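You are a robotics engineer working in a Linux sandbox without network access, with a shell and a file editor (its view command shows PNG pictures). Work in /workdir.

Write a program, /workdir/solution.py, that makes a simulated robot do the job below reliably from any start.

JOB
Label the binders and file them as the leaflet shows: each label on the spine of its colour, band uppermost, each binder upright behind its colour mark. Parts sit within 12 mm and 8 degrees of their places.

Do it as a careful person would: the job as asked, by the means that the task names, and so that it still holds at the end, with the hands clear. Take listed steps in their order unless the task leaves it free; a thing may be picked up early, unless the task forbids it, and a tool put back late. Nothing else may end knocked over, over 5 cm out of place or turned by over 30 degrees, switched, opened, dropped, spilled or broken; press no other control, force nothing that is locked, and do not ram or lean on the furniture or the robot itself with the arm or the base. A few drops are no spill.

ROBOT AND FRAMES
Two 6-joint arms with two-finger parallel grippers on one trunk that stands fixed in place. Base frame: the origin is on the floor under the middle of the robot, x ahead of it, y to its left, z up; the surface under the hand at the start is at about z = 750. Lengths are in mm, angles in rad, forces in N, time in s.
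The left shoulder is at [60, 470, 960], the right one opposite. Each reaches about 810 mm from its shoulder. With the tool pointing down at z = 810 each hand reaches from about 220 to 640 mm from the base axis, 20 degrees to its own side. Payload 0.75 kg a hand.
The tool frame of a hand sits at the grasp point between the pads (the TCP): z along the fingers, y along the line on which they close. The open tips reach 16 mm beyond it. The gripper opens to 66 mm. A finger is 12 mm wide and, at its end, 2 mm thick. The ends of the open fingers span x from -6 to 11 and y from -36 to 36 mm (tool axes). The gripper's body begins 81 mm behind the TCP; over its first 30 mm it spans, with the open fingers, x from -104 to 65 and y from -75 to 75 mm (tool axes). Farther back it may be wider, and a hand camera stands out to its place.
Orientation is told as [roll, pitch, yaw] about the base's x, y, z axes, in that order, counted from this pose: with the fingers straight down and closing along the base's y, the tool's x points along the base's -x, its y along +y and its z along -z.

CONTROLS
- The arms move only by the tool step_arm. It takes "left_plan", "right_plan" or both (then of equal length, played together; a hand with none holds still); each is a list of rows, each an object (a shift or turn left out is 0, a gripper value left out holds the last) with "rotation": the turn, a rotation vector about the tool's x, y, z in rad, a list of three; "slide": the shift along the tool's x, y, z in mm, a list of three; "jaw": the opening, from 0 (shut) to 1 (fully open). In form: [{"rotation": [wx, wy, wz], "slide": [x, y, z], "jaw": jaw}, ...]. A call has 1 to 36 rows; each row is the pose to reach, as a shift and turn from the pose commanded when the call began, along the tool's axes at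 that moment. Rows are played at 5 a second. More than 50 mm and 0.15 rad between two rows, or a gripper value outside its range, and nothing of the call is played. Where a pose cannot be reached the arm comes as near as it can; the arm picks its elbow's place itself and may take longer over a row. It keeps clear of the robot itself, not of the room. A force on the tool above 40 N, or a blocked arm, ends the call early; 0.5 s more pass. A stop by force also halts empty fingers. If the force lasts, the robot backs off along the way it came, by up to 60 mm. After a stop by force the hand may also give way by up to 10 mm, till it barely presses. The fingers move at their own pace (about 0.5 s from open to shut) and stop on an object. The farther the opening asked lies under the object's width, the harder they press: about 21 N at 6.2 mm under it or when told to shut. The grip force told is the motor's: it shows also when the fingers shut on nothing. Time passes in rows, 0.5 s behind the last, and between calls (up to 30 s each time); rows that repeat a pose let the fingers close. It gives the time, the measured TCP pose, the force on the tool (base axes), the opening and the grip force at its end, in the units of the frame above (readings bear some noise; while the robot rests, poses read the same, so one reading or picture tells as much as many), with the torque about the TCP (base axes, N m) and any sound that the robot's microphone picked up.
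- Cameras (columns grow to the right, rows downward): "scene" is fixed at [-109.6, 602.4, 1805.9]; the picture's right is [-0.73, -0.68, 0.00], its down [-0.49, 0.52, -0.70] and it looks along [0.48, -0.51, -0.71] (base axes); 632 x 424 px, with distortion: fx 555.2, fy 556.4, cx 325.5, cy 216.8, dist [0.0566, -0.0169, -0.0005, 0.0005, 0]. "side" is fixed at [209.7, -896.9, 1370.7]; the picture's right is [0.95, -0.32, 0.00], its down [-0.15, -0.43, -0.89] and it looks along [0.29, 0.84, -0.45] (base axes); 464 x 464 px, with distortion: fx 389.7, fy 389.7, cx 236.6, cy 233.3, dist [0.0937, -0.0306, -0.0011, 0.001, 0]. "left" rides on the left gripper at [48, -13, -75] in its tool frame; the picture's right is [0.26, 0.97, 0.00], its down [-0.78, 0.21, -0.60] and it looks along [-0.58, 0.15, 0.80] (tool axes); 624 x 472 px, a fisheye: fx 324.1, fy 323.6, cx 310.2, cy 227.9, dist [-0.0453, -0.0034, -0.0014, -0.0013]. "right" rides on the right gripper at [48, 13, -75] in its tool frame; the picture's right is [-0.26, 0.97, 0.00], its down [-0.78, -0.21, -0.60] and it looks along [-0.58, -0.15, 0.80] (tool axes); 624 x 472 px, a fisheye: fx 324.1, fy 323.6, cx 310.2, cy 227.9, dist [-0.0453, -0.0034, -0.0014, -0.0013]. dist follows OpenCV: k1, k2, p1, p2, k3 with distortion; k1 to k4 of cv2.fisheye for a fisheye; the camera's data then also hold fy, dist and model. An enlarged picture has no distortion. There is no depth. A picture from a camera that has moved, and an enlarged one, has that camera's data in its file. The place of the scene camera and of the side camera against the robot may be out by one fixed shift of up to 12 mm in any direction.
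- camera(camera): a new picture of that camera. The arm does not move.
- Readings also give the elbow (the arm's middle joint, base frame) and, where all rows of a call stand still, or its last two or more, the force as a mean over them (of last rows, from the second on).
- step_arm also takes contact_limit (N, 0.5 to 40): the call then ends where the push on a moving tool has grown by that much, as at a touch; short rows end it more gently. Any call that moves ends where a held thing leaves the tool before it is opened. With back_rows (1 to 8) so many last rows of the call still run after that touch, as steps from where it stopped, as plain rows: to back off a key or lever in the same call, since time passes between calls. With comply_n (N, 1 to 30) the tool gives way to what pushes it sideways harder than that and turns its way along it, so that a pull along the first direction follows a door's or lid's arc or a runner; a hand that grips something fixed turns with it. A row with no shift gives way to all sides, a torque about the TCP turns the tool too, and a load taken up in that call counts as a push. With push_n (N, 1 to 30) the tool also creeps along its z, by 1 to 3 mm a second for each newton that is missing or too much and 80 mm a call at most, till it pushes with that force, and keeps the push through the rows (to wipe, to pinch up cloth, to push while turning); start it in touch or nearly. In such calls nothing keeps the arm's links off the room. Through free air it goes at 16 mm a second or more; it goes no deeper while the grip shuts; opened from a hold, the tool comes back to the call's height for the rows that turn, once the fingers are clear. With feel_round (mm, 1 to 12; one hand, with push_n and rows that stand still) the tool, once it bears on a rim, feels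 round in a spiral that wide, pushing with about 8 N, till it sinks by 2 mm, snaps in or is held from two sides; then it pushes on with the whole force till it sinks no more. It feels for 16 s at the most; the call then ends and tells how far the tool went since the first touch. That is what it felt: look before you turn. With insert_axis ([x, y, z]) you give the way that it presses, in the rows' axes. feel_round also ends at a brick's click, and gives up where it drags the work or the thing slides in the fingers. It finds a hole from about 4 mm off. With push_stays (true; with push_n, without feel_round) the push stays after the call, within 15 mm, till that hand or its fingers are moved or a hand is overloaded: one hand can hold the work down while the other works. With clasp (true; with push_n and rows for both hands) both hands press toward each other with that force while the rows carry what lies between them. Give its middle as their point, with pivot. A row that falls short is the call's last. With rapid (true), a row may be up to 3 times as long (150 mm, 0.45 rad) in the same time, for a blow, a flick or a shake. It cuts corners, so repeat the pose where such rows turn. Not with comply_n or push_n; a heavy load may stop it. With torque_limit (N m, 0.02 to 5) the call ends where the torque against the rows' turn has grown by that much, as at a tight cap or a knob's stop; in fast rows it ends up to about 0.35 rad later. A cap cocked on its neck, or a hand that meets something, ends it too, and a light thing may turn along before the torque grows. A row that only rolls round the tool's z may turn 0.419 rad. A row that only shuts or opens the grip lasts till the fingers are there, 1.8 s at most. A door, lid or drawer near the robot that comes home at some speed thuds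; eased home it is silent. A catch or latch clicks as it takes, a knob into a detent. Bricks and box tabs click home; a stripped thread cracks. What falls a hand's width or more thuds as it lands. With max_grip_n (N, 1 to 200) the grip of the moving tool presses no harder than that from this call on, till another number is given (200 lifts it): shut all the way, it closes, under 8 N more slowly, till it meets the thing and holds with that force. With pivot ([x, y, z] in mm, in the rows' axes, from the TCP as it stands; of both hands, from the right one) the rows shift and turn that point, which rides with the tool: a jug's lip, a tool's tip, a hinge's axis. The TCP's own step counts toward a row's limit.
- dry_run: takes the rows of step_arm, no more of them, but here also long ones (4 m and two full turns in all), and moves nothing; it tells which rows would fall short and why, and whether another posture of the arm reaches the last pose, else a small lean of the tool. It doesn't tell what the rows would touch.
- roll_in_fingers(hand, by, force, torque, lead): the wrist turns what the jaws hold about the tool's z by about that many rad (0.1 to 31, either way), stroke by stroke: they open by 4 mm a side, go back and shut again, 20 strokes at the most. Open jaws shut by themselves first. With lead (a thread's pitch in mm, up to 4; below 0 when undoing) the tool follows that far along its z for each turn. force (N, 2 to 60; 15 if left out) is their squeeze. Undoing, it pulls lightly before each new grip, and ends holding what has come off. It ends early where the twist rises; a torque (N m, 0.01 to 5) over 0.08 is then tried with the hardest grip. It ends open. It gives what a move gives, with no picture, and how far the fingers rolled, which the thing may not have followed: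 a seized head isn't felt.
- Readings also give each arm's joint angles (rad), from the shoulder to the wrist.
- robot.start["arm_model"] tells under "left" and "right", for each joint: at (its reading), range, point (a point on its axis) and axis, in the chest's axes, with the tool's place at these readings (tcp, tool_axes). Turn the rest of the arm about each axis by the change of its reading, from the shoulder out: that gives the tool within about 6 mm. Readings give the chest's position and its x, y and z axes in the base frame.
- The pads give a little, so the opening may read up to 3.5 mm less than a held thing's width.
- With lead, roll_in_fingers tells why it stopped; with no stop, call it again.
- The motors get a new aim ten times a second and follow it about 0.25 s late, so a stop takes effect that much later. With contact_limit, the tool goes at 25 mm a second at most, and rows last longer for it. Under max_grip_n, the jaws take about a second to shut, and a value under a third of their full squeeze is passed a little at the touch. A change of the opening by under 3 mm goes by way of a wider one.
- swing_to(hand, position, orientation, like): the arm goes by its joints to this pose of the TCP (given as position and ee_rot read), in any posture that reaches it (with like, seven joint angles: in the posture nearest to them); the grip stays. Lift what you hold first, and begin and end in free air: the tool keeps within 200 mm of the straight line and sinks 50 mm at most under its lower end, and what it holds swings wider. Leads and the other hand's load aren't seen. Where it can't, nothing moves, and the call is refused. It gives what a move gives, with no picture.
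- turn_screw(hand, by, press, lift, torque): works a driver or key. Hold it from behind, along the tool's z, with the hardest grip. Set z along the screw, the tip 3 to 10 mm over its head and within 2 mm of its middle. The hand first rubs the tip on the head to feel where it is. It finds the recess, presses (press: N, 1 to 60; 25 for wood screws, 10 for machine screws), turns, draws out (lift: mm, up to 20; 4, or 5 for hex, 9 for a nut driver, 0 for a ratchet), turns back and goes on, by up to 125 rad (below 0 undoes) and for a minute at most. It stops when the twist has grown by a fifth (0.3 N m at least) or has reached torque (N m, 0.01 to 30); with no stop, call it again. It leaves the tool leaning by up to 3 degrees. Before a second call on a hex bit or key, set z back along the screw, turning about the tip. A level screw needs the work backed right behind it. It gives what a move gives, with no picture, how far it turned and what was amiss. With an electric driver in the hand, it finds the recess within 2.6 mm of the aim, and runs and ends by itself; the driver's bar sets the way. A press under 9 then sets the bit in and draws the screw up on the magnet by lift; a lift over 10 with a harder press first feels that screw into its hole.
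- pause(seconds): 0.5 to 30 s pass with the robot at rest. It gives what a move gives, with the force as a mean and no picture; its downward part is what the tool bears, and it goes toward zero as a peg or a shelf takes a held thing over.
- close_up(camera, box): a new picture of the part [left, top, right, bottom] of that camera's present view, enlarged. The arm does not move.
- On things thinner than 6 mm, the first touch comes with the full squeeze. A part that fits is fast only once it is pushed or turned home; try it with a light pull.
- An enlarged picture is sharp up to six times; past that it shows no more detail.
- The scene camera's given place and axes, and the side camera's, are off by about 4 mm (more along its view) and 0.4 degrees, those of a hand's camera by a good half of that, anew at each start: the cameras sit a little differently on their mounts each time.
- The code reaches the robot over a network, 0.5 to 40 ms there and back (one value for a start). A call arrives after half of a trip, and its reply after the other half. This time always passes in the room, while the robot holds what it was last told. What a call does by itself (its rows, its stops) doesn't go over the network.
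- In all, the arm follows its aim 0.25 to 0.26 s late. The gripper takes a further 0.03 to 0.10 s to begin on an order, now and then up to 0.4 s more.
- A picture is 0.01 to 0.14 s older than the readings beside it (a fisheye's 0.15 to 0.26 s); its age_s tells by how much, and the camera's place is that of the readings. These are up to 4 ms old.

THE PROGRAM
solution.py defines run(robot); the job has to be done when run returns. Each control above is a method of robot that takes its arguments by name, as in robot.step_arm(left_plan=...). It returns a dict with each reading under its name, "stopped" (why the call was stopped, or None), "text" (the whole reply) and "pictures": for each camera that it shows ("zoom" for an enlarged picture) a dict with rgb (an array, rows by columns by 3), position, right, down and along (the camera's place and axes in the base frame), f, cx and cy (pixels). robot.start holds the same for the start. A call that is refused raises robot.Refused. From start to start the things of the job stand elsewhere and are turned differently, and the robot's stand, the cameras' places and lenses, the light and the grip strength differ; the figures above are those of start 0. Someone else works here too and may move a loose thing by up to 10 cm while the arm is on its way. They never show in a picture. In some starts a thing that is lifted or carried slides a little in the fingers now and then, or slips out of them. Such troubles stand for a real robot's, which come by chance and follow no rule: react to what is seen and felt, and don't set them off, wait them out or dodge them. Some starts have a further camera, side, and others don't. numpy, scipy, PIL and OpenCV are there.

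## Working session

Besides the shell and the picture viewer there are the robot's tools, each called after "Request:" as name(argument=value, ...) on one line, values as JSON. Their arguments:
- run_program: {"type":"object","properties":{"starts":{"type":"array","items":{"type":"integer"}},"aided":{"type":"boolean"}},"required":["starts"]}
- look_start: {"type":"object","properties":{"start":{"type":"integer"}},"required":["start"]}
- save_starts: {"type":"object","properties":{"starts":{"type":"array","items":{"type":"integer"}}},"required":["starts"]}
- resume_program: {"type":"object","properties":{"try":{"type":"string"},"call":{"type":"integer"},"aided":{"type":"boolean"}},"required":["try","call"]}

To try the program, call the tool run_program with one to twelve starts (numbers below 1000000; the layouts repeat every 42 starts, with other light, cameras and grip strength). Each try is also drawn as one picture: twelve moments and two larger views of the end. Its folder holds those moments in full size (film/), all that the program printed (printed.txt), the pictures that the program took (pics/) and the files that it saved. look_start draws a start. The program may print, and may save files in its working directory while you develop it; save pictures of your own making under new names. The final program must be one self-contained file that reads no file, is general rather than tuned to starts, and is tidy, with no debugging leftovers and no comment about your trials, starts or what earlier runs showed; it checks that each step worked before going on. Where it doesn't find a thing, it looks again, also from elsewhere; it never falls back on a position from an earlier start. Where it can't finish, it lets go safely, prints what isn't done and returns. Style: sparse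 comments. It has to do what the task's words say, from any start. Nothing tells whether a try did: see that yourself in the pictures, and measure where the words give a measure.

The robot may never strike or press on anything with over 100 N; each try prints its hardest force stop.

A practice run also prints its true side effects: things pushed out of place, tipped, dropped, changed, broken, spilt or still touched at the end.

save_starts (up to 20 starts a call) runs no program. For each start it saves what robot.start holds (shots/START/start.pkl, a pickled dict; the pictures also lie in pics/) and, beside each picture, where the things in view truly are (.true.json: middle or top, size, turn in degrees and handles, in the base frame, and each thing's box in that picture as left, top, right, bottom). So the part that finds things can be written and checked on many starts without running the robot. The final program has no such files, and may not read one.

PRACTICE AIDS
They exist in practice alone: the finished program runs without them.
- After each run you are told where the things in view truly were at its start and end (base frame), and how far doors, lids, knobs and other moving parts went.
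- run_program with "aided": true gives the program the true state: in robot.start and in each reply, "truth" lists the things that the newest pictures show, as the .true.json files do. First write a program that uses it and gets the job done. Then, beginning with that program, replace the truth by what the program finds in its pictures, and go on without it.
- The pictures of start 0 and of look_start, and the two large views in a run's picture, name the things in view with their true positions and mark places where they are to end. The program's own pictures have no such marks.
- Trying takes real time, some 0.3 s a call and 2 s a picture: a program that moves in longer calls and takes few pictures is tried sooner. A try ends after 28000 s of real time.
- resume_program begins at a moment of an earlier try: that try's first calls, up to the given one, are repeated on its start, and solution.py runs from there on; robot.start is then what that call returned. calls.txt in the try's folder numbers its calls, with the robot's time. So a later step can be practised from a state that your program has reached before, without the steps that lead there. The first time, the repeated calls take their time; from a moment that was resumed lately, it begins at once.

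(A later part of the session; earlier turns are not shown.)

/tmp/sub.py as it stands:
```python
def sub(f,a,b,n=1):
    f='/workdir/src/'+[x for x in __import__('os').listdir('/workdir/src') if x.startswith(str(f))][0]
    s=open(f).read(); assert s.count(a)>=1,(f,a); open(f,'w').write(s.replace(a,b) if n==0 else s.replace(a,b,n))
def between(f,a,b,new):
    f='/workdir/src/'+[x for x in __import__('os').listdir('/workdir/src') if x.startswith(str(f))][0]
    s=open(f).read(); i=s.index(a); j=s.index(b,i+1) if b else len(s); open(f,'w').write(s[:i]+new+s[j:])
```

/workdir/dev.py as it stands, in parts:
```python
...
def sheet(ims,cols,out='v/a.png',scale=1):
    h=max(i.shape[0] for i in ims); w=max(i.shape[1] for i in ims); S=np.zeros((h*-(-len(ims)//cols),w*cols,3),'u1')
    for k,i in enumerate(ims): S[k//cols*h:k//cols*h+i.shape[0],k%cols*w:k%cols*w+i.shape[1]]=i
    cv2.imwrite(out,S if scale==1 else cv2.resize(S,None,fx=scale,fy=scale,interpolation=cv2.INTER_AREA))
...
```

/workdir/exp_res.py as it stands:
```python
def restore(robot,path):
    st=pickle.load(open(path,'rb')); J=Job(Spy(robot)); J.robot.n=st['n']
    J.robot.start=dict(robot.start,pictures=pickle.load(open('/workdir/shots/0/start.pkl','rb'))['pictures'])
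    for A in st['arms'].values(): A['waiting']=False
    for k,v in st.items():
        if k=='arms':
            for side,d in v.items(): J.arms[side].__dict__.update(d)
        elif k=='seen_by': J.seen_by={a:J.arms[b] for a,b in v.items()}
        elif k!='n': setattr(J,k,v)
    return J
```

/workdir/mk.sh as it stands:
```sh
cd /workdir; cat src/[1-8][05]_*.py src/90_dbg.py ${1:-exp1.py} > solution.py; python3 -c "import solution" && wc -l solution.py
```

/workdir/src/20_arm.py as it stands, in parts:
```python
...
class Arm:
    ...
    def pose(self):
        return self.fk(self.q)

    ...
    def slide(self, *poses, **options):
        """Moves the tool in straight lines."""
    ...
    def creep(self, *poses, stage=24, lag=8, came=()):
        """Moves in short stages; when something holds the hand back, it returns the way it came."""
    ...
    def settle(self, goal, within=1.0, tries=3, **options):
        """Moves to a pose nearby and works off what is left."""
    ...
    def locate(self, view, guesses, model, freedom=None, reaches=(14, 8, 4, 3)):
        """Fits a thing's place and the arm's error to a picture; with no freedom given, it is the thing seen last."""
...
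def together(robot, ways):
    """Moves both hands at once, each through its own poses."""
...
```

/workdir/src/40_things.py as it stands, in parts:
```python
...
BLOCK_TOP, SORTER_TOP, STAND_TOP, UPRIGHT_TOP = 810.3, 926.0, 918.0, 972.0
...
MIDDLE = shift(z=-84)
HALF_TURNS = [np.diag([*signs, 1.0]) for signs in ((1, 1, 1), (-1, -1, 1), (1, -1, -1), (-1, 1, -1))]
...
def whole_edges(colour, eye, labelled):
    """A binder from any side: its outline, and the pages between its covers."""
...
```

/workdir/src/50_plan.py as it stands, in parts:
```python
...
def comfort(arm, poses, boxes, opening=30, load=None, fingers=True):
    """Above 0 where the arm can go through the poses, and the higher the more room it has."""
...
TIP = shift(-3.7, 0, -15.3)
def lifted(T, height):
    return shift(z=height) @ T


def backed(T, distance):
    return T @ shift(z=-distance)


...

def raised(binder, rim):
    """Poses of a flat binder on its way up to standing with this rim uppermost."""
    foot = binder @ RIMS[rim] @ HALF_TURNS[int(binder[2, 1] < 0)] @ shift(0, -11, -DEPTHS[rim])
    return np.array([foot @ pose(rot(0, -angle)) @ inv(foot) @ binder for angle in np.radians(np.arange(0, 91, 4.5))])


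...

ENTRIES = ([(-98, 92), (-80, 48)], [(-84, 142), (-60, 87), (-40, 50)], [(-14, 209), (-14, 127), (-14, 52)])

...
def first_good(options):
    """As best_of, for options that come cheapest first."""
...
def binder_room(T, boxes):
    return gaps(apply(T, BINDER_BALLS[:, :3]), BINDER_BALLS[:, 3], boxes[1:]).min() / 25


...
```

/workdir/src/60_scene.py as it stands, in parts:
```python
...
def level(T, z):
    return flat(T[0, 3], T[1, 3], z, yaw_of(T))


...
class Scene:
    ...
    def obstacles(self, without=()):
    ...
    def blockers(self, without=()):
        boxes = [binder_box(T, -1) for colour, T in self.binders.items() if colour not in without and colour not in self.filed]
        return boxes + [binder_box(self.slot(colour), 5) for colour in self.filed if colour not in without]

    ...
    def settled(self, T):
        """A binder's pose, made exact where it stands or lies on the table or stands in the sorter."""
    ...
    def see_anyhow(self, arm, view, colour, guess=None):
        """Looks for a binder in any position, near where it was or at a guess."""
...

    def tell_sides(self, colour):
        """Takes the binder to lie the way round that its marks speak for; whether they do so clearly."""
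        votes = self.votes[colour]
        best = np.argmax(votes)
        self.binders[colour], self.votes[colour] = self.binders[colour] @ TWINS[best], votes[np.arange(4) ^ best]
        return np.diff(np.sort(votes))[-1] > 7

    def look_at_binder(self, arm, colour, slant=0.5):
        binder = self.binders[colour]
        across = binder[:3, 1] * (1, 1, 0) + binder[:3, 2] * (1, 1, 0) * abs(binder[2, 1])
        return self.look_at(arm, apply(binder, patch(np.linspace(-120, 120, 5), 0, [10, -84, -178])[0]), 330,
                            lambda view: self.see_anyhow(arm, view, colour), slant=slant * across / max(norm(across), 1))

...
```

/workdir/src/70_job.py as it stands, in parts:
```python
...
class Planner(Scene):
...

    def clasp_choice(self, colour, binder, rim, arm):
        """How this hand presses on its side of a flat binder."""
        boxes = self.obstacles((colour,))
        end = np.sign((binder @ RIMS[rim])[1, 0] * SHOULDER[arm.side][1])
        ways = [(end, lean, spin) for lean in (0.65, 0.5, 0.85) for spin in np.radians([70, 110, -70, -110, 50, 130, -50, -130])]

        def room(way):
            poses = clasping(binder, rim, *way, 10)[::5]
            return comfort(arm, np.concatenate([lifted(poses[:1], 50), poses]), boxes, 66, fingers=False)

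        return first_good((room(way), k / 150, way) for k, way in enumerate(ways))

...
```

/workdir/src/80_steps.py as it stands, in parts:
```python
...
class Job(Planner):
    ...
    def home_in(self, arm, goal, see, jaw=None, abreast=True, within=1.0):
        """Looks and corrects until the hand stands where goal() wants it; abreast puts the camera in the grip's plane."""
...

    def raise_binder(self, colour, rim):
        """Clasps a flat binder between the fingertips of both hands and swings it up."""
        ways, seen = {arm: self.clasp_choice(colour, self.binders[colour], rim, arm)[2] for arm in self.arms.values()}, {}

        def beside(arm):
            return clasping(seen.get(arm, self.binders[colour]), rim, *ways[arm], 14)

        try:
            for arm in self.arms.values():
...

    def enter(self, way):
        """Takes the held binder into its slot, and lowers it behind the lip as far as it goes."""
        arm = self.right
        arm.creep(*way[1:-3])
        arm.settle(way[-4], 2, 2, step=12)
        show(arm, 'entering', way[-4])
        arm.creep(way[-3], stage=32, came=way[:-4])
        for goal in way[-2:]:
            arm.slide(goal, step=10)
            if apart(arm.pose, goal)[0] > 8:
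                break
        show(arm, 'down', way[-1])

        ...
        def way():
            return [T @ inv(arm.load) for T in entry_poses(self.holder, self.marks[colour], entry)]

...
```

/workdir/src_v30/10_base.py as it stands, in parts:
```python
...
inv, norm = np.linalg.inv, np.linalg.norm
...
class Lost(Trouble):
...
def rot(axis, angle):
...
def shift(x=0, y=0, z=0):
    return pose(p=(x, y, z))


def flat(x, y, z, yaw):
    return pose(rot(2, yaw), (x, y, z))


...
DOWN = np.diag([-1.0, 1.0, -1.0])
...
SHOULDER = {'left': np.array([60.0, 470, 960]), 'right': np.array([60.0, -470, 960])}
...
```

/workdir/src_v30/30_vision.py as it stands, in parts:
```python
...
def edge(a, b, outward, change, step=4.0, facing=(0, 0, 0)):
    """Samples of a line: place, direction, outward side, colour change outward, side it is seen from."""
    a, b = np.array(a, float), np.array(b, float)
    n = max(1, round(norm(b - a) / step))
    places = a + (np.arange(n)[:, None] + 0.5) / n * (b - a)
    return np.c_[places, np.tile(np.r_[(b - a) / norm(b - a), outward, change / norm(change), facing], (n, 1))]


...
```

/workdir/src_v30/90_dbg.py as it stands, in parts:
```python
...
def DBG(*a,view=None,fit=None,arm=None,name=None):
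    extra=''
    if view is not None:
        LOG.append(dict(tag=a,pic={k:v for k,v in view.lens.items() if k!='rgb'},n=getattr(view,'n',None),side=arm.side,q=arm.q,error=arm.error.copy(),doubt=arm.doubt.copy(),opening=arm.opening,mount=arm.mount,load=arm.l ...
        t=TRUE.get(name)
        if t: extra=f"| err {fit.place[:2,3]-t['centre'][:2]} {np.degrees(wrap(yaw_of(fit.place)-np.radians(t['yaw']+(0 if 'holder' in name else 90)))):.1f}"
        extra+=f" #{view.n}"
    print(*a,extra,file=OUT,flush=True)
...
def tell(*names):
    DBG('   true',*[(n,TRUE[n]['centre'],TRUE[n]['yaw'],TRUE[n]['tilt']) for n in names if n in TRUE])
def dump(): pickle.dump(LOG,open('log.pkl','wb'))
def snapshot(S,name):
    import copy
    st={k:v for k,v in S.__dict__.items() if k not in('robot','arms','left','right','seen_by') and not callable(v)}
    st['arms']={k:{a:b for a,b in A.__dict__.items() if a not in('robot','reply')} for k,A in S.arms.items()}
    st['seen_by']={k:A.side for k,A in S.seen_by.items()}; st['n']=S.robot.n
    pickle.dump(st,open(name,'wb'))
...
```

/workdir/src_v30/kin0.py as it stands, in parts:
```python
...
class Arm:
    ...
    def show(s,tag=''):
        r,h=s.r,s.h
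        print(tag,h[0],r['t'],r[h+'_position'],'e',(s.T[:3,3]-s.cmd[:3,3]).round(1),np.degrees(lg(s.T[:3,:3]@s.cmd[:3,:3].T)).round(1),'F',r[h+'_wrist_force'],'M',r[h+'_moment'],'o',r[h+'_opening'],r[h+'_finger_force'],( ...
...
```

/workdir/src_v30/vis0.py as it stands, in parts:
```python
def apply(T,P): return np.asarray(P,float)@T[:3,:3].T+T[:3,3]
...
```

View /workdir/v/a.png

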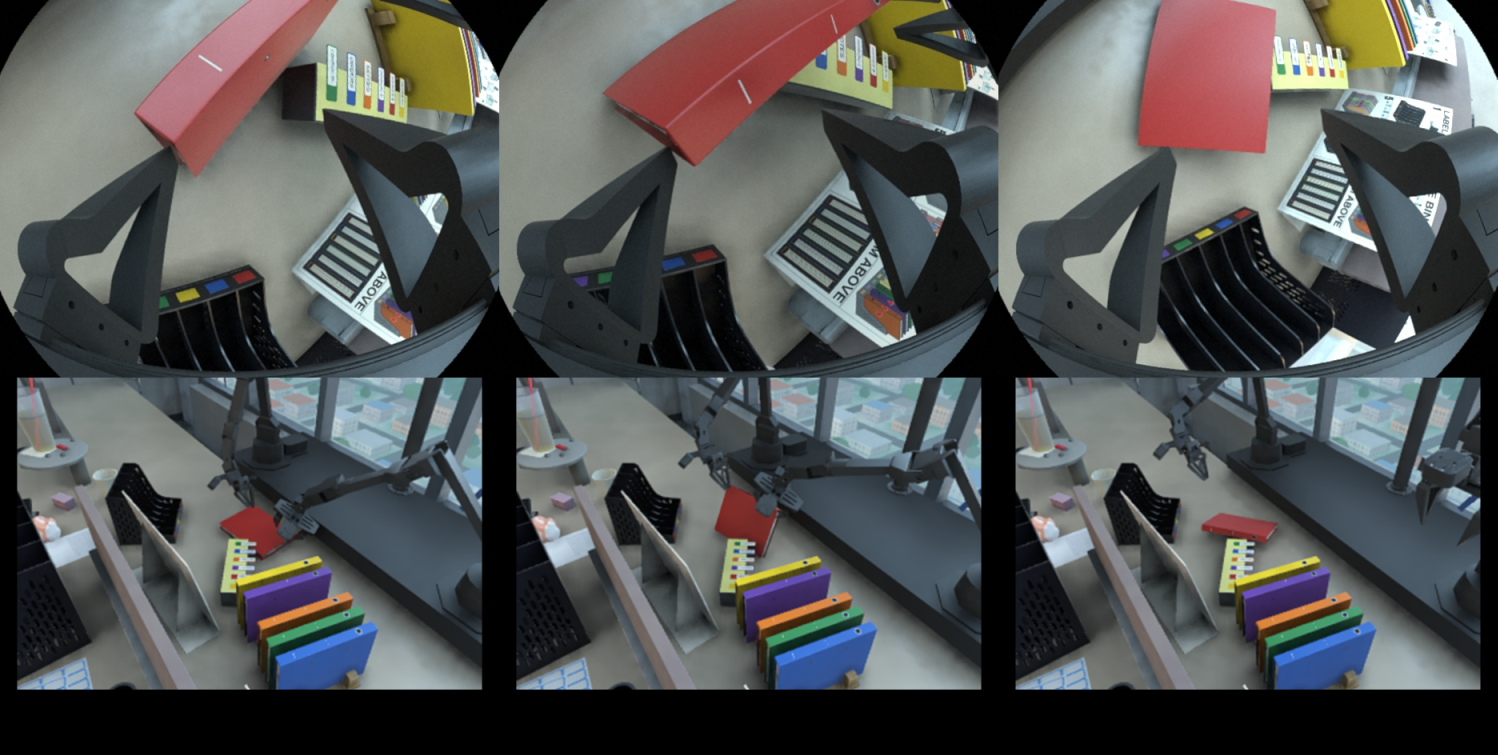

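```bash
cd /workdir; cp -r src src_v40; cat > /tmp/e.py <<'EOF'
exec(open('/tmp/sub.py').read())
between(50,'def raised(','ENTRIES =','''def raised(binder):
    """Poses of a flat binder on its way up to standing on its fore edge."""
    foot = binder @ HALF_TURNS[int(binder[2, 1] < 0)] @ shift(0, -11, -168)
    return np.array([foot @ pose(rot(0, -angle)) @ inv(foot) @ binder for angle in np.radians(np.arange(0, 91, 4.5))])


def clasping(binder, end, lean, spin, off):
    """Poses of the open hand that keep the end of its lower pad this far off one end of a binder while it is raised."""
    outward = end * binder[:3, 0]
    R = rot(2, np.arctan2(outward[1], outward[0])) @ rot(1, lean) @ rot(2, spin) @ DOWN
    lower = -np.sign(R[2, 1])
    away = outward * off if off > 0 else R[:, 1] * lower * off
    return np.array([pose(R, apply(T, (111 * end, 0, -20)) + away - sunk * Z) @ TIP @ shift(y=-33 * lower)
                     for T, sunk in zip(raised(binder), 6 * np.linspace(0, 1, 21) ** 3)])


''')
between(70,'    def clasp_choice(',None,'''    def clasp_choice(self, colour, binder, arm):
        """How this hand presses on its end of a flat binder."""
        boxes = self.obstacles((colour,))
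        end = np.sign(binder[1, 0] * SHOULDER[arm.side][1])
        ways = [(end, lean, spin) for lean in (0.65, 0.5, 0.85) for spin in np.radians([70, 110, -70, -110, 50, 130, -50, -130])]

        def room(way):
            poses = clasping(binder, *way, 10)[::5]
            return comfort(arm, np.concatenate([lifted(poses[:1], 50), poses]), boxes, 66, fingers=False)

        return first_good((room(way), k / 150, way) for k, way in enumerate(ways))

    def raising_room(self, colour, binder):
        boxes = self.obstacles((colour,))
        room = min(abs(binder[1, 0]) * 4 - 2, *(binder_room(T, boxes) + 0.2 for T in raised(binder)[::5]))
        for arm in self.arms.values():
            if room > 0:
                room = min(room, self.clasp_choice(colour, binder, arm)[0])
        return room

''')
between(80,'    def raise_binder(','    def enter(','''    def raise_binder(self, colour):
        """Clasps a flat binder between the fingertips of both hands and swings it up on its fore edge."""
        ways = {arm: self.clasp_choice(colour, self.binders[colour], arm)[2] for arm in self.arms.values()}
        swings, outward = {}, {arm: way[0] * self.binders[colour][:3, 0] for arm, way in ways.items()}

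        def beside(arm):
            return clasping(self.binders[colour], *ways[arm], 14)[0]

        def nudge(move, apart_by):
            together(self.robot, {arm: np.linspace(arm.pose, shift(*move + outward[arm] * apart_by) @ arm.pose, 8)[1:] for arm in swings})
            for arm in swings: show(arm, 'nudged')

        try:
            for arm in ways:
                if not self.home_in(arm, lambda: lifted(beside(arm), 50), lambda view: self.see_anyhow(arm, view, colour), 66, False, 2):
                    raise Lost(colour)
                arm.creep(beside(arm))
                arm.settle(beside(arm), 1.5)
                swing = clasping(self.binders[colour], *ways[arm], -12)
                swings[arm], arm.waiting = [*np.linspace(beside(arm), swing[0], 6), *np.linspace(*swing[:2], 4), *swing[2:]], True
            self.binders[colour] = self.settled(raised(self.binders[colour])[-1])
            together(self.robot, swings)
            for arm in swings: show(arm, 'swung', swings[arm][-1])
            for attempt in range(5):
                overhang = self.see_overhang(colour)
                tell(colour + ' binder')
                if attempt and norm(overhang) < 5:
                    break
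                nudge(-overhang - 3 * Z, -5)
        finally:
            if swings:
                nudge(0, 16)
            for arm in swings:
                arm.waiting = False
                arm.slide(backed(arm.pose, 55), step=20)
        if not self.look_at_binder(self.right, colour):
            raise Lost(colour)

''')
sub(60,'''    def tell_sides(self''','''    def see_overhang(self, colour):
        """How far the spine of a binder that is being stood up is out from over its foot."""
        arm, view, binder = self.right, self.right.view(), self.binders[colour]
        guesses = [binder @ shift(0, y, -20) @ pose(rot(0, tilt)) @ shift(z=20) for tilt in (0, 0.15, -0.15, 0.3, -0.3) for y in (0, 8, -8)]
        fit = arm.locate(view, guesses, lambda T, eye: (whole_edges(colour, eye, colour in self.laid), self.blockers((colour,))),
                         (10, 8, 8, 0.1, 0.05, 0.1), (20, 12, 6, 3))
        DBG('overhang', fit.count, round(fit.share, 2), apply(fit.place, (0, 0, -84)), np.degrees(fit.place[2, :2]), view=view, fit=fit, arm=arm)
        if fit is None or fit.count < 40 or fit.share < 0.45:
            return np.zeros(3)
        self.binders[colour] = level(fit.place @ shift(z=-168), STAND_TOP)
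        return 148 * fit.place[2, 1] * -self.binders[colour][:3, 1]

    def tell_sides(self''')
EOF
python3 /tmp/e.py; cat > exp2.py <<EOF
$(cat exp_res.py)
def run(robot):
    S=restore(robot,'/workdir/runs/032_start33/dragged.pkl'); c='red'; arm=S.right
    try:
        DBG(S.raising_room(c,S.binders[c]))
        S.raise_binder(c); tell('red binder')
        snapshot(S,'raised.pkl'); print(S.robot.n)
    except Exception as e:
        import traceback; print(traceback.format_exc()[-600:])
    finally: dump()
EOF
bash mk.sh exp2.py; python3 -c "
from dev import *
T=flat(0,0,918,0.3)@pose(rot(0,0.1)); print(T[:3,2]*148, 148*T[2,1]*-level(T,918)[:3,1])"
```

```text
2060 solution.py
[  4.4 -14.1 147.3] [  4.4 -14.1  -0. ]
```

Request:
resume_program(try="032_start33", call=71, aided=true)

```text
start 33: the program ran to its end; ended at 156 s after 40 calls; force stops 0; side effects: none; picture: runs/041_start33/film.png
truly, at the start (base frame, mm): binder holder middle [602.0, -410.0, 845.0], turned -121.0 degrees; red binder middle [487.0, 256.0, 842.0], turned -101.0 degrees; red spine label middle [503.0, 42.0, 810.0], turned -126.0 degrees; blue binder middle [513.0, 386.0, 842.0], turned -101.0 degrees; blue spine label middle [439.0, -46.0, 810.0], turned -126.0 degrees; yellow binder middle [470.0, 170.0, 842.0], turned -101.0 degrees; yellow spine label middle [524.0, 71.0, 810.0], turned -126.0 degrees; green binder middle [504.0, 343.0, 842.0], turned -101.0 degrees; green spine label middle [418.0, -75.0, 810.0], turned -126.0 degrees; purple binder middle [478.0, 213.0, 842.0], turned -101.0 degrees; purple spine label middle [482.0, 13.0, 810.0], turned -126.0 degrees; orange binder middle [496.0, 299.0, 842.0], turned -101.0 degrees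; orange spine label middle [461.0, -17.0, 810.0], turned -126.0 degrees; label block middle [492.0, -17.0, 780.0], turned -126.0 degrees; leaflet middle [689.0, -43.0, 889.0], turned -87.0 degrees; slotted sorter middle [491.0, 278.0, 775.0], turned -101.0 degrees
truly, at the end (base frame, mm): binder holder middle [602.0, -410.0, 845.0], turned -121.0 degrees; red binder middle [368.0, -191.0, 790.0], turned -146.0 degrees; red spine label middle [503.0, 42.0, 810.0], turned -126.0 degrees; blue binder middle [513.0, 386.0, 842.0], turned -101.0 degrees; blue spine label middle [440.0, -46.0, 810.0], turned -126.0 degrees; yellow binder middle [472.0, 170.0, 842.0], turned -102.0 degrees; yellow spine label middle [524.0, 71.0, 810.0], turned -126.0 degrees; green binder middle [504.0, 343.0, 842.0], turned -101.0 degrees; green spine label middle [419.0, -75.0, 810.0], turned -126.0 degrees; purple binder middle [478.0, 213.0, 842.0], turned -101.0 degrees; purple spine label middle [482.0, 12.0, 810.0], turned -126.0 degrees; orange binder middle [496.0, 299.0, 842.0], turned -101.0 degrees; orange spine label middle [461.0, -17.0, 810.0], turned -126.0 degrees; lower shell middle [460.0, 553.0, 760.0], turned -90.0 degrees
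Traceback (most recent call last):
  File "solution.py", line 2056, in run
    S.raise_binder(c); tell('red binder')
    ~~~~~~~~~~~~~~^^^
  File "solution.py", line 1875, in raise_binder
    raise Lost(colour)
<run_path>.Lost: the red binder is not where it was
```

```bash
cd /workdir; cat runs/041*/dbg.txt | cut -c1-200;  python3 -c "
from dev import *
import glob
d='runs/041_start33/'
fs=sorted(glob.glob(d+'pics/*.png')); print(fs)
ims=[cv2.imread(f) for f in fs[2:5]]+[cv2.imread(f) for f in sorted(glob.glob(d+'film/*'))[5:8]]
ims=[cv2.resize(i,(624,int(i.shape[0]*624/i.shape[1]))) for i in ims]
sheet(ims,3,scale=0.7)"
```

```text
0.049762756105199646 
anyhow red 124 0.78 0 [ 313.4 -160.3  761. ] [  0. 100.   0.]  #75
   votes [14.  0.  0. -8.] 
  home 9.8 0.4 
anyhow red 125 0.88 0 [ 307.3 -161.4  761. ] [  0. 100.   0.]  #84
   votes [ 24.   0.   0. -16.] 
  home 5.8 1.0 
swung l 128.8 [419.6 -53.5 924.1] e [ 5.9  8.4 -1. ] 0.5 F [-10.6  16.3  -0.5] o 65.9 0.9   
swung r 128.8 [ 439.1 -242.3  926.5] e [  5.1 -13.2  -2.5] 1.5 F [-7.7 -6.6 -0.9] o 65.9 0.1   
overhang 184 0.89 [ 384.  -152.6  836.5] [  0.9 -14.7]  #92
   true ('red binder', [392.0, -151.0, 835.0], -173.0, 89) 
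nudged l 132.1 [379.9 -65.4 916. ]  F [  8.2 -12.8  -0.7] o 65.6 0.1   
nudged r 132.1 [ 402.7 -244.1  922.4]  F [ 7.2  1.4 -1.8] o 65.9 0.1   
overhang 54 0.53 [ 325.1 -189.1  846.9] [ -1.  -26.6]  #95
   true ('red binder', [368.0, -191.0, 790.0], -146.0, 90) 
nudged l 135.5 [ 320.2 -109.9  914.8]  F [-6.6 12.2 -0.8] o 65.6 0.1   
nudged r 135.5 [ 344.9 -276.8  919. ]  F [ 6.8  3.  -1.6] o 65.9 0.0   
overhang 43 0.46 [ 293.4 -208.7  822. ] [-0.9 -0.8]  #98
   true ('red binder', [368.0, -191.0, 790.0], -146.0, 90) 
nudged l 138.8 [314.3 -95.4 910.7]  F [  5.1 -12.8  -1.2] o 65.6 0.1   
nudged r 138.8 [ 348.  -293.7  918.8]  F [ 5.3  2.9 -0.8] o 65.9 0.1   
anyhow red 47 0.23 0 [ 295.7 -212.6  834. ] [  0.   0. 100.]  #105
anyhow red 51 0.17 0 [ 296.8 -209.7  834. ] [  0.   0. 100.]  #108
anyhow red 46 0.21 0 [ 304.5 -211.3  834. ] [ -0.  -0. 100.]  #111
['runs/041_start33/pics/090_right.png', 'runs/041_start33/pics/095_left.png', 'runs/041_start33/pics/105_right.png', 'runs/041_start33/pics/115_right.png', 'runs/041_start33/pics/118_right.png', 'runs/041_start33/pics/122_right.png', 'runs/041_start33/pics/130_right.png', 'runs/041_start33/pics/133_right.png', 'runs/041_start33/pics/137_right.png']
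```

View /workdir/v/a.png

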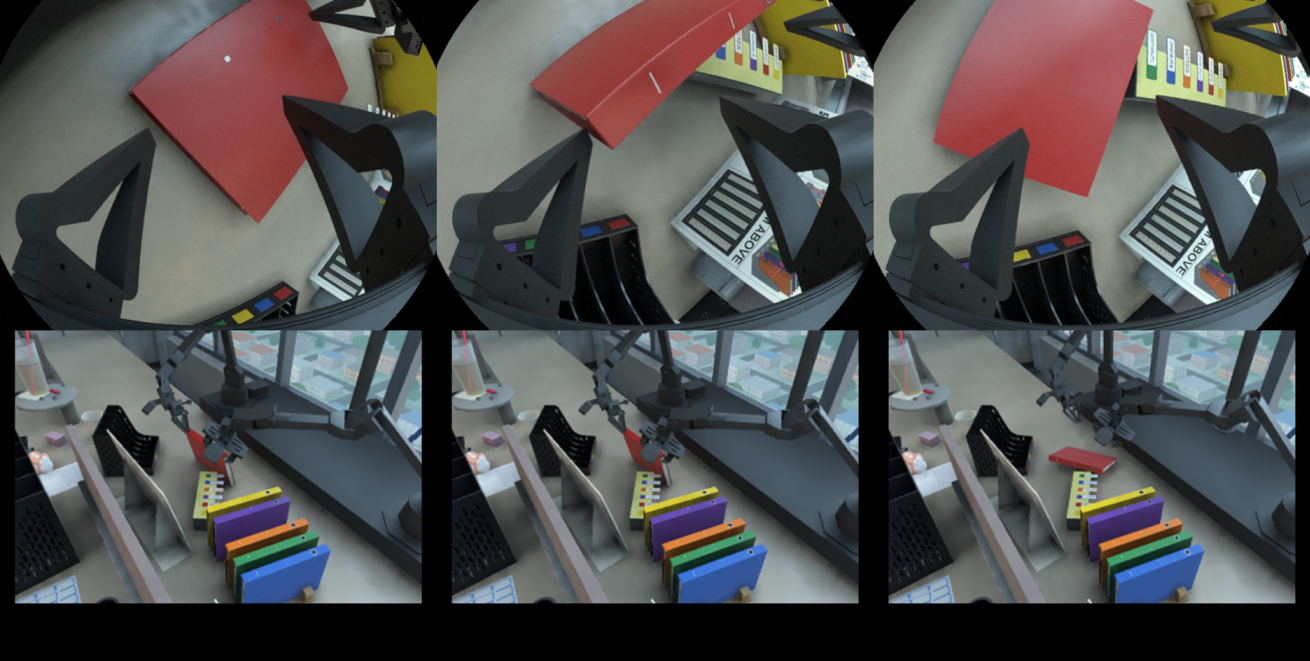

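```bash
cd /workdir; cat > /tmp/e.py <<'EOF'
exec(open('/tmp/sub.py').read())
between(50,'def raised(','ENTRIES =','''def clasping(binder, end, lean, spin, off):
    """Pose of the open hand with the end of its lower pad this far off one end of a flat binder, near the spine."""
    outward = end * binder[:3, 0]
    R = rot(2, np.arctan2(outward[1], outward[0])) @ rot(1, lean) @ rot(2, spin) @ DOWN
    lower = -np.sign(R[2, 1])
    away = outward * off if off > 0 else R[:, 1] * lower * off
    return pose(R, apply(binder, (111 * end, 0, -20)) + away) @ TIP @ shift(y=-33 * lower)


def hoisted(binder, T, height):
    """Where a clasping hand is once the binder hangs over its own middle."""
    return shift(*(height - 11) * Z - 64 * binder[:3, 2]) @ T


''')
sub(70,'''            poses = clasping(binder, *way, 10)[::5]
            return comfort(arm, np.concatenate([lifted(poses[:1], 50), poses]), boxes, 66, fingers=False)''','''            T = clasping(binder, *way, 10)
            return comfort(arm, [lifted(T, 50), T, hoisted(binder, T, 165)], boxes, 66, fingers=False)''')
sub(70,'''        boxes = self.obstacles((colour,))
        room = min(abs(binder[1, 0]) * 4 - 2, *(binder_room(T, boxes) + 0.2 for T in raised(binder)[::5]))
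''','''        room = min(abs(binder[1, 0]) * 4 - 2, binder_room(binder, self.obstacles((colour,))) + 0.3)
''')
between(80,'    def raise_binder(','    def enter(','''    def raise_binder(self, colour):
        """Lifts a flat binder between the fingertips of both hands until it hangs, and stands it on its fore edge."""
        ways = {arm: self.clasp_choice(colour, self.binders[colour], arm)[2] for arm in self.arms.values()}
        outward, hands, paths = {arm: way[0] * self.binders[colour][:3, 0] for arm, way in ways.items()}, {}, {}

        def play(*legs):
            """Each leg is a number of rows and what becomes of a hand's pose in them."""
            rows = {arm: [] for arm in hands}
            for count, change in legs:
                for arm in hands:
                    rows[arm] += list(np.linspace(hands[arm], change(arm), count + 1)[1:])
                    hands[arm] = rows[arm][-1]
            together(self.robot, rows)
            for arm in hands: show(arm, 'played', hands[arm])

        try:
            for arm, way in ways.items():
                if not self.home_in(arm, lambda: lifted(clasping(self.binders[colour], *way, 14), 50),
                                    lambda view: self.see_anyhow(arm, view, colour), 66, False, 2):
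                    raise Lost(colour)
                binder = self.binders[colour]
                hands[arm], paths[arm], arm.waiting = clasping(binder, *way, 14), clasping(binder, *way, -12), True
                arm.creep(hands[arm])
                arm.settle(hands[arm], 1.5)
            self.binders[colour] = level(binder @ MIDDLE, STAND_TOP)
            play((5, paths.get), (3, lambda arm: lifted(hands[arm], 12)), (18, lambda arm: hoisted(binder, paths[arm], 165)))
            self.see_overhang(colour); tell(colour + ' binder')
            play((6, lambda arm: lifted(hands[arm], -25)))
            for _ in range(4):
                overhang = self.see_overhang(colour)
                tell(colour + ' binder')
                if norm(overhang) < 6:
                    break
                play((6, lambda arm: shift(*-overhang - 2 * Z) @ hands[arm]))
        finally:
            if hands:
                play((12, lambda arm: shift(*outward[arm] * 26) @ hands[arm]))
            for arm in hands:
                arm.waiting = False
                arm.slide(backed(arm.pose, 55), step=20)
        if not self.look_at_binder(self.right, colour):
            raise Lost(colour)

''')
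sub(60,'''        self.binders[colour] = level(fit.place @ shift(z=-168), STAND_TOP)
''','''        self.binders[colour] = level(fit.place @ shift(z=-84), STAND_TOP)
''')
sub(60,'fit.count < 40 or fit.share < 0.45:\n            return np.zeros(3)','fit.count < 60 or fit.share < 0.6:\n            return np.zeros(3)')
EOF
python3 /tmp/e.py; bash mk.sh exp2.py
```

```text
2062 solution.py
```

Request:
resume_program(try="032_start33", call=71, aided=true)

```text
start 33: the program ran to its end; ended at 146 s after 33 calls; force stops 0; side effects: none; picture: runs/042_start33/film.png
truly, at the start (base frame, mm): binder holder middle [602.0, -410.0, 845.0], turned -121.0 degrees; red binder middle [487.0, 256.0, 842.0], turned -101.0 degrees; red spine label middle [503.0, 42.0, 810.0], turned -126.0 degrees; blue binder middle [513.0, 386.0, 842.0], turned -101.0 degrees; blue spine label middle [439.0, -46.0, 810.0], turned -126.0 degrees; yellow binder middle [470.0, 170.0, 842.0], turned -101.0 degrees; yellow spine label middle [524.0, 71.0, 810.0], turned -126.0 degrees; green binder middle [504.0, 343.0, 842.0], turned -101.0 degrees; green spine label middle [418.0, -75.0, 810.0], turned -126.0 degrees; purple binder middle [478.0, 213.0, 842.0], turned -101.0 degrees; purple spine label middle [482.0, 13.0, 810.0], turned -126.0 degrees; orange binder middle [496.0, 299.0, 842.0], turned -101.0 degrees; orange spine label middle [461.0, -17.0, 810.0], turned -126.0 degrees; label block middle [492.0, -17.0, 780.0], turned -126.0 degrees; leaflet middle [689.0, -43.0, 889.0], turned -87.0 degrees; slotted sorter middle [491.0, 278.0, 775.0], turned -101.0 degrees
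truly, at the end (base frame, mm): binder holder middle [602.0, -410.0, 845.0], turned -121.0 degrees; red binder middle [322.0, -158.0, 834.0], turned -174.0 degrees; red spine label middle [503.0, 42.0, 810.0], turned -126.0 degrees; blue binder middle [513.0, 386.0, 842.0], turned -101.0 degrees; blue spine label middle [440.0, -46.0, 810.0], turned -126.0 degrees; yellow binder middle [472.0, 170.0, 842.0], turned -102.0 degrees; yellow spine label middle [524.0, 71.0, 810.0], turned -126.0 degrees; green binder middle [504.0, 343.0, 842.0], turned -101.0 degrees; green spine label middle [419.0, -75.0, 810.0], turned -126.0 degrees; purple binder middle [478.0, 213.0, 842.0], turned -101.0 degrees; purple spine label middle [482.0, 12.0, 810.0], turned -126.0 degrees; orange binder middle [496.0, 299.0, 842.0], turned -101.0 degrees; orange spine label middle [461.0, -17.0, 810.0], turned -126.0 degrees; lower shell middle [460.0, 553.0, 760.0], turned -90.0 degrees
104
```

```bash
cd /workdir; cat runs/042*/dbg.txt | cut -c1-200
```

```text
0.23857630784590925 
anyhow red 124 0.78 0 [ 313.2 -160.6  761. ] [  0. 100.  -0.]  #75
   votes [14.  0.  0. -8.] 
  home 9.6 0.5 
anyhow red 126 0.88 0 [ 307.4 -161.   761. ] [  0.1 100.    0. ]  #85
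   votes [ 24.   0.   0. -16.] 
  home 4.0 1.0 
played l 129.9 [326.2 -64.7 931.8] e [  6.8  10.7 -16.3] 2.5 F [-1.7  5.5 -5.7] o 65.9 0.8   
played r 129.9 [ 344.8 -253.1  949. ] e [ 4.3 -8.8 -3. ] 1.3 F [-0.3 -5.9 -4.9] o 65.9 0.1   
overhang 202 0.91 [ 311.4 -165.4  845.6] [3.8 3.1]  #94
   true ('red binder', [319.0, -162.0, 846.0], -174.0, 87) 
played l 133.1 [327.9 -66.4 924.6] e [8.6 9.  1.5] 1.1 F [0.4 6.5 9.4] o 65.9 0.4   
played r 133.1 [ 346.7 -256.   924.8] e [  6.2 -11.7  -2.2] 1.3 F [ 2.5 -8.9  3.8] o 65.9 0.1   
overhang 159 0.77 [ 313.1 -163.2  835.9] [-0.1  2.1]  #97
   true ('red binder', [319.0, -161.0, 834.0], -174.0, 90) 
played l 137.5 [313.  -49.5 917.2] e [-2.1  0.2 -5.9] 0.9 F [ 5.3 -9.6 -1. ] o 65.6 0.1   
played r 137.5 [ 345.  -268.5  926.5] e [ 0.3  1.4 -0.5] 0.4 F [ 7.1  2.5 -0.9] o 65.9 0.0   
anyhow red 267 0.91 0 [ 316.2 -158.8  834. ] [ -0.  -0. 100.]  #104
   votes [ 64. -38. -32. -44.] 
   true ('red binder', [322.0, -158.0, 834.0], -174.0, 90) 
```

```bash
cd /workdir; cat /tmp/g.py /tmp/f.py; grep -h "^filed" runs/02[4-6]*/dbg.txt | cut -c1-90 | shuf -n 22 --random-source=solution.py; grep -h "^filed" runs/02[4-6]*/dbg.txt | awk '{print ($3<30||$4<=0.45)}' | sort | uniq -c; grep -h "^label" runs/026*/dbg.txt | cut -c1-70 | shuf -n 8 --random-source=solution.py; sed -n 1,40p plan_dev.py
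```

```text
exec(open('/tmp/f.py').read().split('if __name__')[0])
def DBG(*a,**k): print('   ',*a)
for s in (14,27,28,33):
    J,V,c,tr=dropped(30,s); S=[]
    A,v=V[0]
    S=[Silhouette(v,A.camera,c,J.blockers()+holder_cores(J.holder),[box(J.block,(-60,-120,-3),(36,120,3))])]
    F=search_binder(S,J.obstacles()[1:2]+J.obstacles()[len(ROOM):])
    print(s,c,tr[c+' binder']['centre'])
    for k,(A,v) in enumerate(V): J.see_anyhow(A,v,c,None if k else F[0]); print(J.tell_sides(c))
    T=J.binders[c]; print(T,squarely(T)); pickle.dump(T,open(f'/tmp/fallen{s}.pkl','wb'))
exec(open('/workdir/plan_dev.py').read())
def DBG(*a,**k): print(*a)
def dropped(run,s):
    d=f'runs/{run:03d}_start{s}'; st=pickle.load(open(d+'/dropped.pkl','rb')); pickle.dump(st,open(d+'/state0.pkl','wb')); J=restore(run,s,0)
    L=[e for e in pickle.load(open(d+'/log.pkl','rb')) if e['tag'][0]=='around']
    return J,[(FA(e),logview(d,e)) for e in L],L[0]['tag'][1],L[-1]['true']
if __name__=='__main__':
  ims=[]
  for s in (14,27,28,33):
    J,V,c,tr=dropped(30,s); S=[]
    for A,v in V[:2]:
        t=time.time(); S.append(Silhouette(v,A.camera,c,J.blockers()+holder_cores(J.holder),[box(J.block,(-60,-120,-3),(36,120,3))]))
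        F=search_binder(S,J.obstacles()[1:]); T=F[0]
        print(s,apply(T,(0,0,-84)),T[2,:3],tr[c+' binder']['centre'],f'{time.time()-t:.1f}s',apply(T,(39,0,0)),tr[c+' spine label']['centre'])
        E=np.vstack([edge(a,b,X,X,3) for a in BINDER_CORNERS for b in BINDER_CORNERS if (a!=b).sum()==1 and tuple(a)<tuple(b)]+[spine_marks(c,False)])
        ims.append(overlay(v,inv(A.camera)@T,E))
  sheet(ims,4,scale=.6)
filed purple 109 0.73 [-0.5 -1.2  1.9] [-0.1  0.1  0.1]  #268
filed red 122 0.77 [-0.1 -4.6 -3.7] [ 0.5  0.1 -0. ]  #756
filed green 134 1.0 [ 4.  -1.5  1.4] [ 0.1 -0.4  0.4]  #531
filed purple 161 0.95 [ 0.7  0.9 -0. ] [-0.1 -0.2 -0. ]  #630
filed orange 125 0.96 [-0.6  2.5 10.9] [-0.1  0.8 -0.2]  #760
filed yellow 109 0.77 [ 0.3 -0.2  2.7] [-0.1 -0.1 -0. ]  #499
filed blue 121 0.76 [ 2.  -3.8 -4.7] [ 0.7 -1.6 -0.1]  #329
filed yellow 131 0.94 [-0.2  2.1  4.2] [ 0.  -0.8 -0.3]  #450
filed green 115 0.77 [-0.8 -1.3  2.2] [ 0.   0.3 -0. ]  #383
filed orange 211 0.91 [-2.2 -3.2 -0.1] [-1.5  0.1  0.5]  #160
filed red 167 0.95 [ 1.3 -0.3  1.8] [-0.3 -0.5 -0.1]  #171
filed purple 134 0.99 [-1.5  3.2  9.7] [ 0.2 -0.1 -0.2]  #646
filed purple 144 0.66 [ 1.3 -4.2  1.4] [ 0.2 -0.3 -0.3]  #630
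filed yellow 132 0.99 [ 1.  -1.   3.6] [-0.2 -0.4 -0.2]  #405
filed orange 129 1.0 [0.1 3.7 1.4] [-0.2 -0.5 -0.1]  #819
filed green 113 0.77 [ 1.  -0.1  2.2] [0.1 0.2 0.1]  #376
filed yellow 109 0.96 [2.6 4.1 1.5] [-0.2 -0.3 -0.6]  #393
filed green 128 0.58 [-3.1  5.1 -0.8] [-0.   1.7  0.4]  #508
filed green 174 0.72 [3.3 1.5 5.1] [ 0.3 -0.9 -0. ]  #514
filed orange 128 0.91 [2.1 3.9 1.8] [-0.1 -0.5  0. ]  #147
filed blue 150 1.0 [ 2.2 -0.4  1.4] [-0.2 -1.2  0. ]  #258
filed blue 136 1.0 [-1.4 -2.6  2.4] [ 0.  -0.2  0. ]  #282
     32 0
label red 56 1.0 [-1.4  0.3] -0.5  #97
label red 56 1.0 [0.3 2.7] -6.3  #97
label purple 56 1.0 [ 0.3 -0.3] -0.1  #204
label orange 56 1.0 [-1.  0.] -0.8  #90
label purple 56 1.0 [0.7 0.4] -0.1  #227
label purple 56 1.0 [0.7 0.4] -0.2  #208
label purple 56 1.0 [-2.2 -0. ] -0.7  #200
label purple 56 1.0 [-4.5  0.2] -1.2  #644
exec(open('/workdir/dev.py').read())
import time
class R: 
    def __init__(s,n): s.start=pickle.load(open(f'/workdir/shots/{n}/start.pkl','rb'))
def truejob(s):
    T=truths(s); J=Job(R(s)); J.holder=trueplace(T['binder holder'],'holder')
    J.block=trueplace(T['label block'],'block') if 'label block' in T else None
    for c in LEAFLET_MARKS:
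        if c+' binder' in T: J.binders[c]=trueplace(T[c+' binder'],'b')
        if c+' spine label' in T and J.block is not None: J.labels[c]=int(round(apply(inv(J.block),T[c+' spine label']['centre'])[1]/36.3+2.5))
    return J
np.set_printoptions(precision=2)
def prep(s,k=0):
    J=truejob(s); J.near_side = 1 if apply(inv(J.holder), SHOULDER['right'])[0] > 0 else -1
    order=sorted(LEAFLET_MARKS, key=lambda c: J.marks[c]*J.near_side); c=order[k]; J.filed=set(order[:k]); J.left.q=J.left.ik(REST['left'])
    f=J.filing_choice(c,J.holder)
    if f[0]<.3: J.holder=J.pull_choice(order[k:k+3])[2]
    st=J.station_choice(c); J.binders[c]=st[2]
    G=J.tipping_choice(c,st[2])[2]; u=J.upright_choice(c,G)
    G2,entry=J.filing_choice(c,J.holder)[2:]; A=J.right; A.load=inv(G2); A.opening=21.4; A.colour=c; J.binders.pop(c); A.q=A.ik(lifted(u[2]@G2,40))
    near=entry_poses(J.holder,J.marks[c],entry)[0]@G2
    v=viewpoint_with_load(A,near,moved(J.holder, holder_edges()[::3]), J.holder_blockers(J.holder),J.obstacles(),[],0)
    return J,A,near,v,st,G,u

def restore(run,s,n):
    st=pickle.load(open(f'/workdir/runs/{run:03d}_start{s}/state{n}.pkl','rb')); J=Job(R(s%40))
    for k,v in st.items():
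        if k=='arms':
            for side,d in v.items(): J.arms[side].__dict__.update(d)
        elif k=='seen_by': J.seen_by={a:J.arms[b] for a,b in v.items()}
        elif k!='n': setattr(J,k,v)
    return J
```

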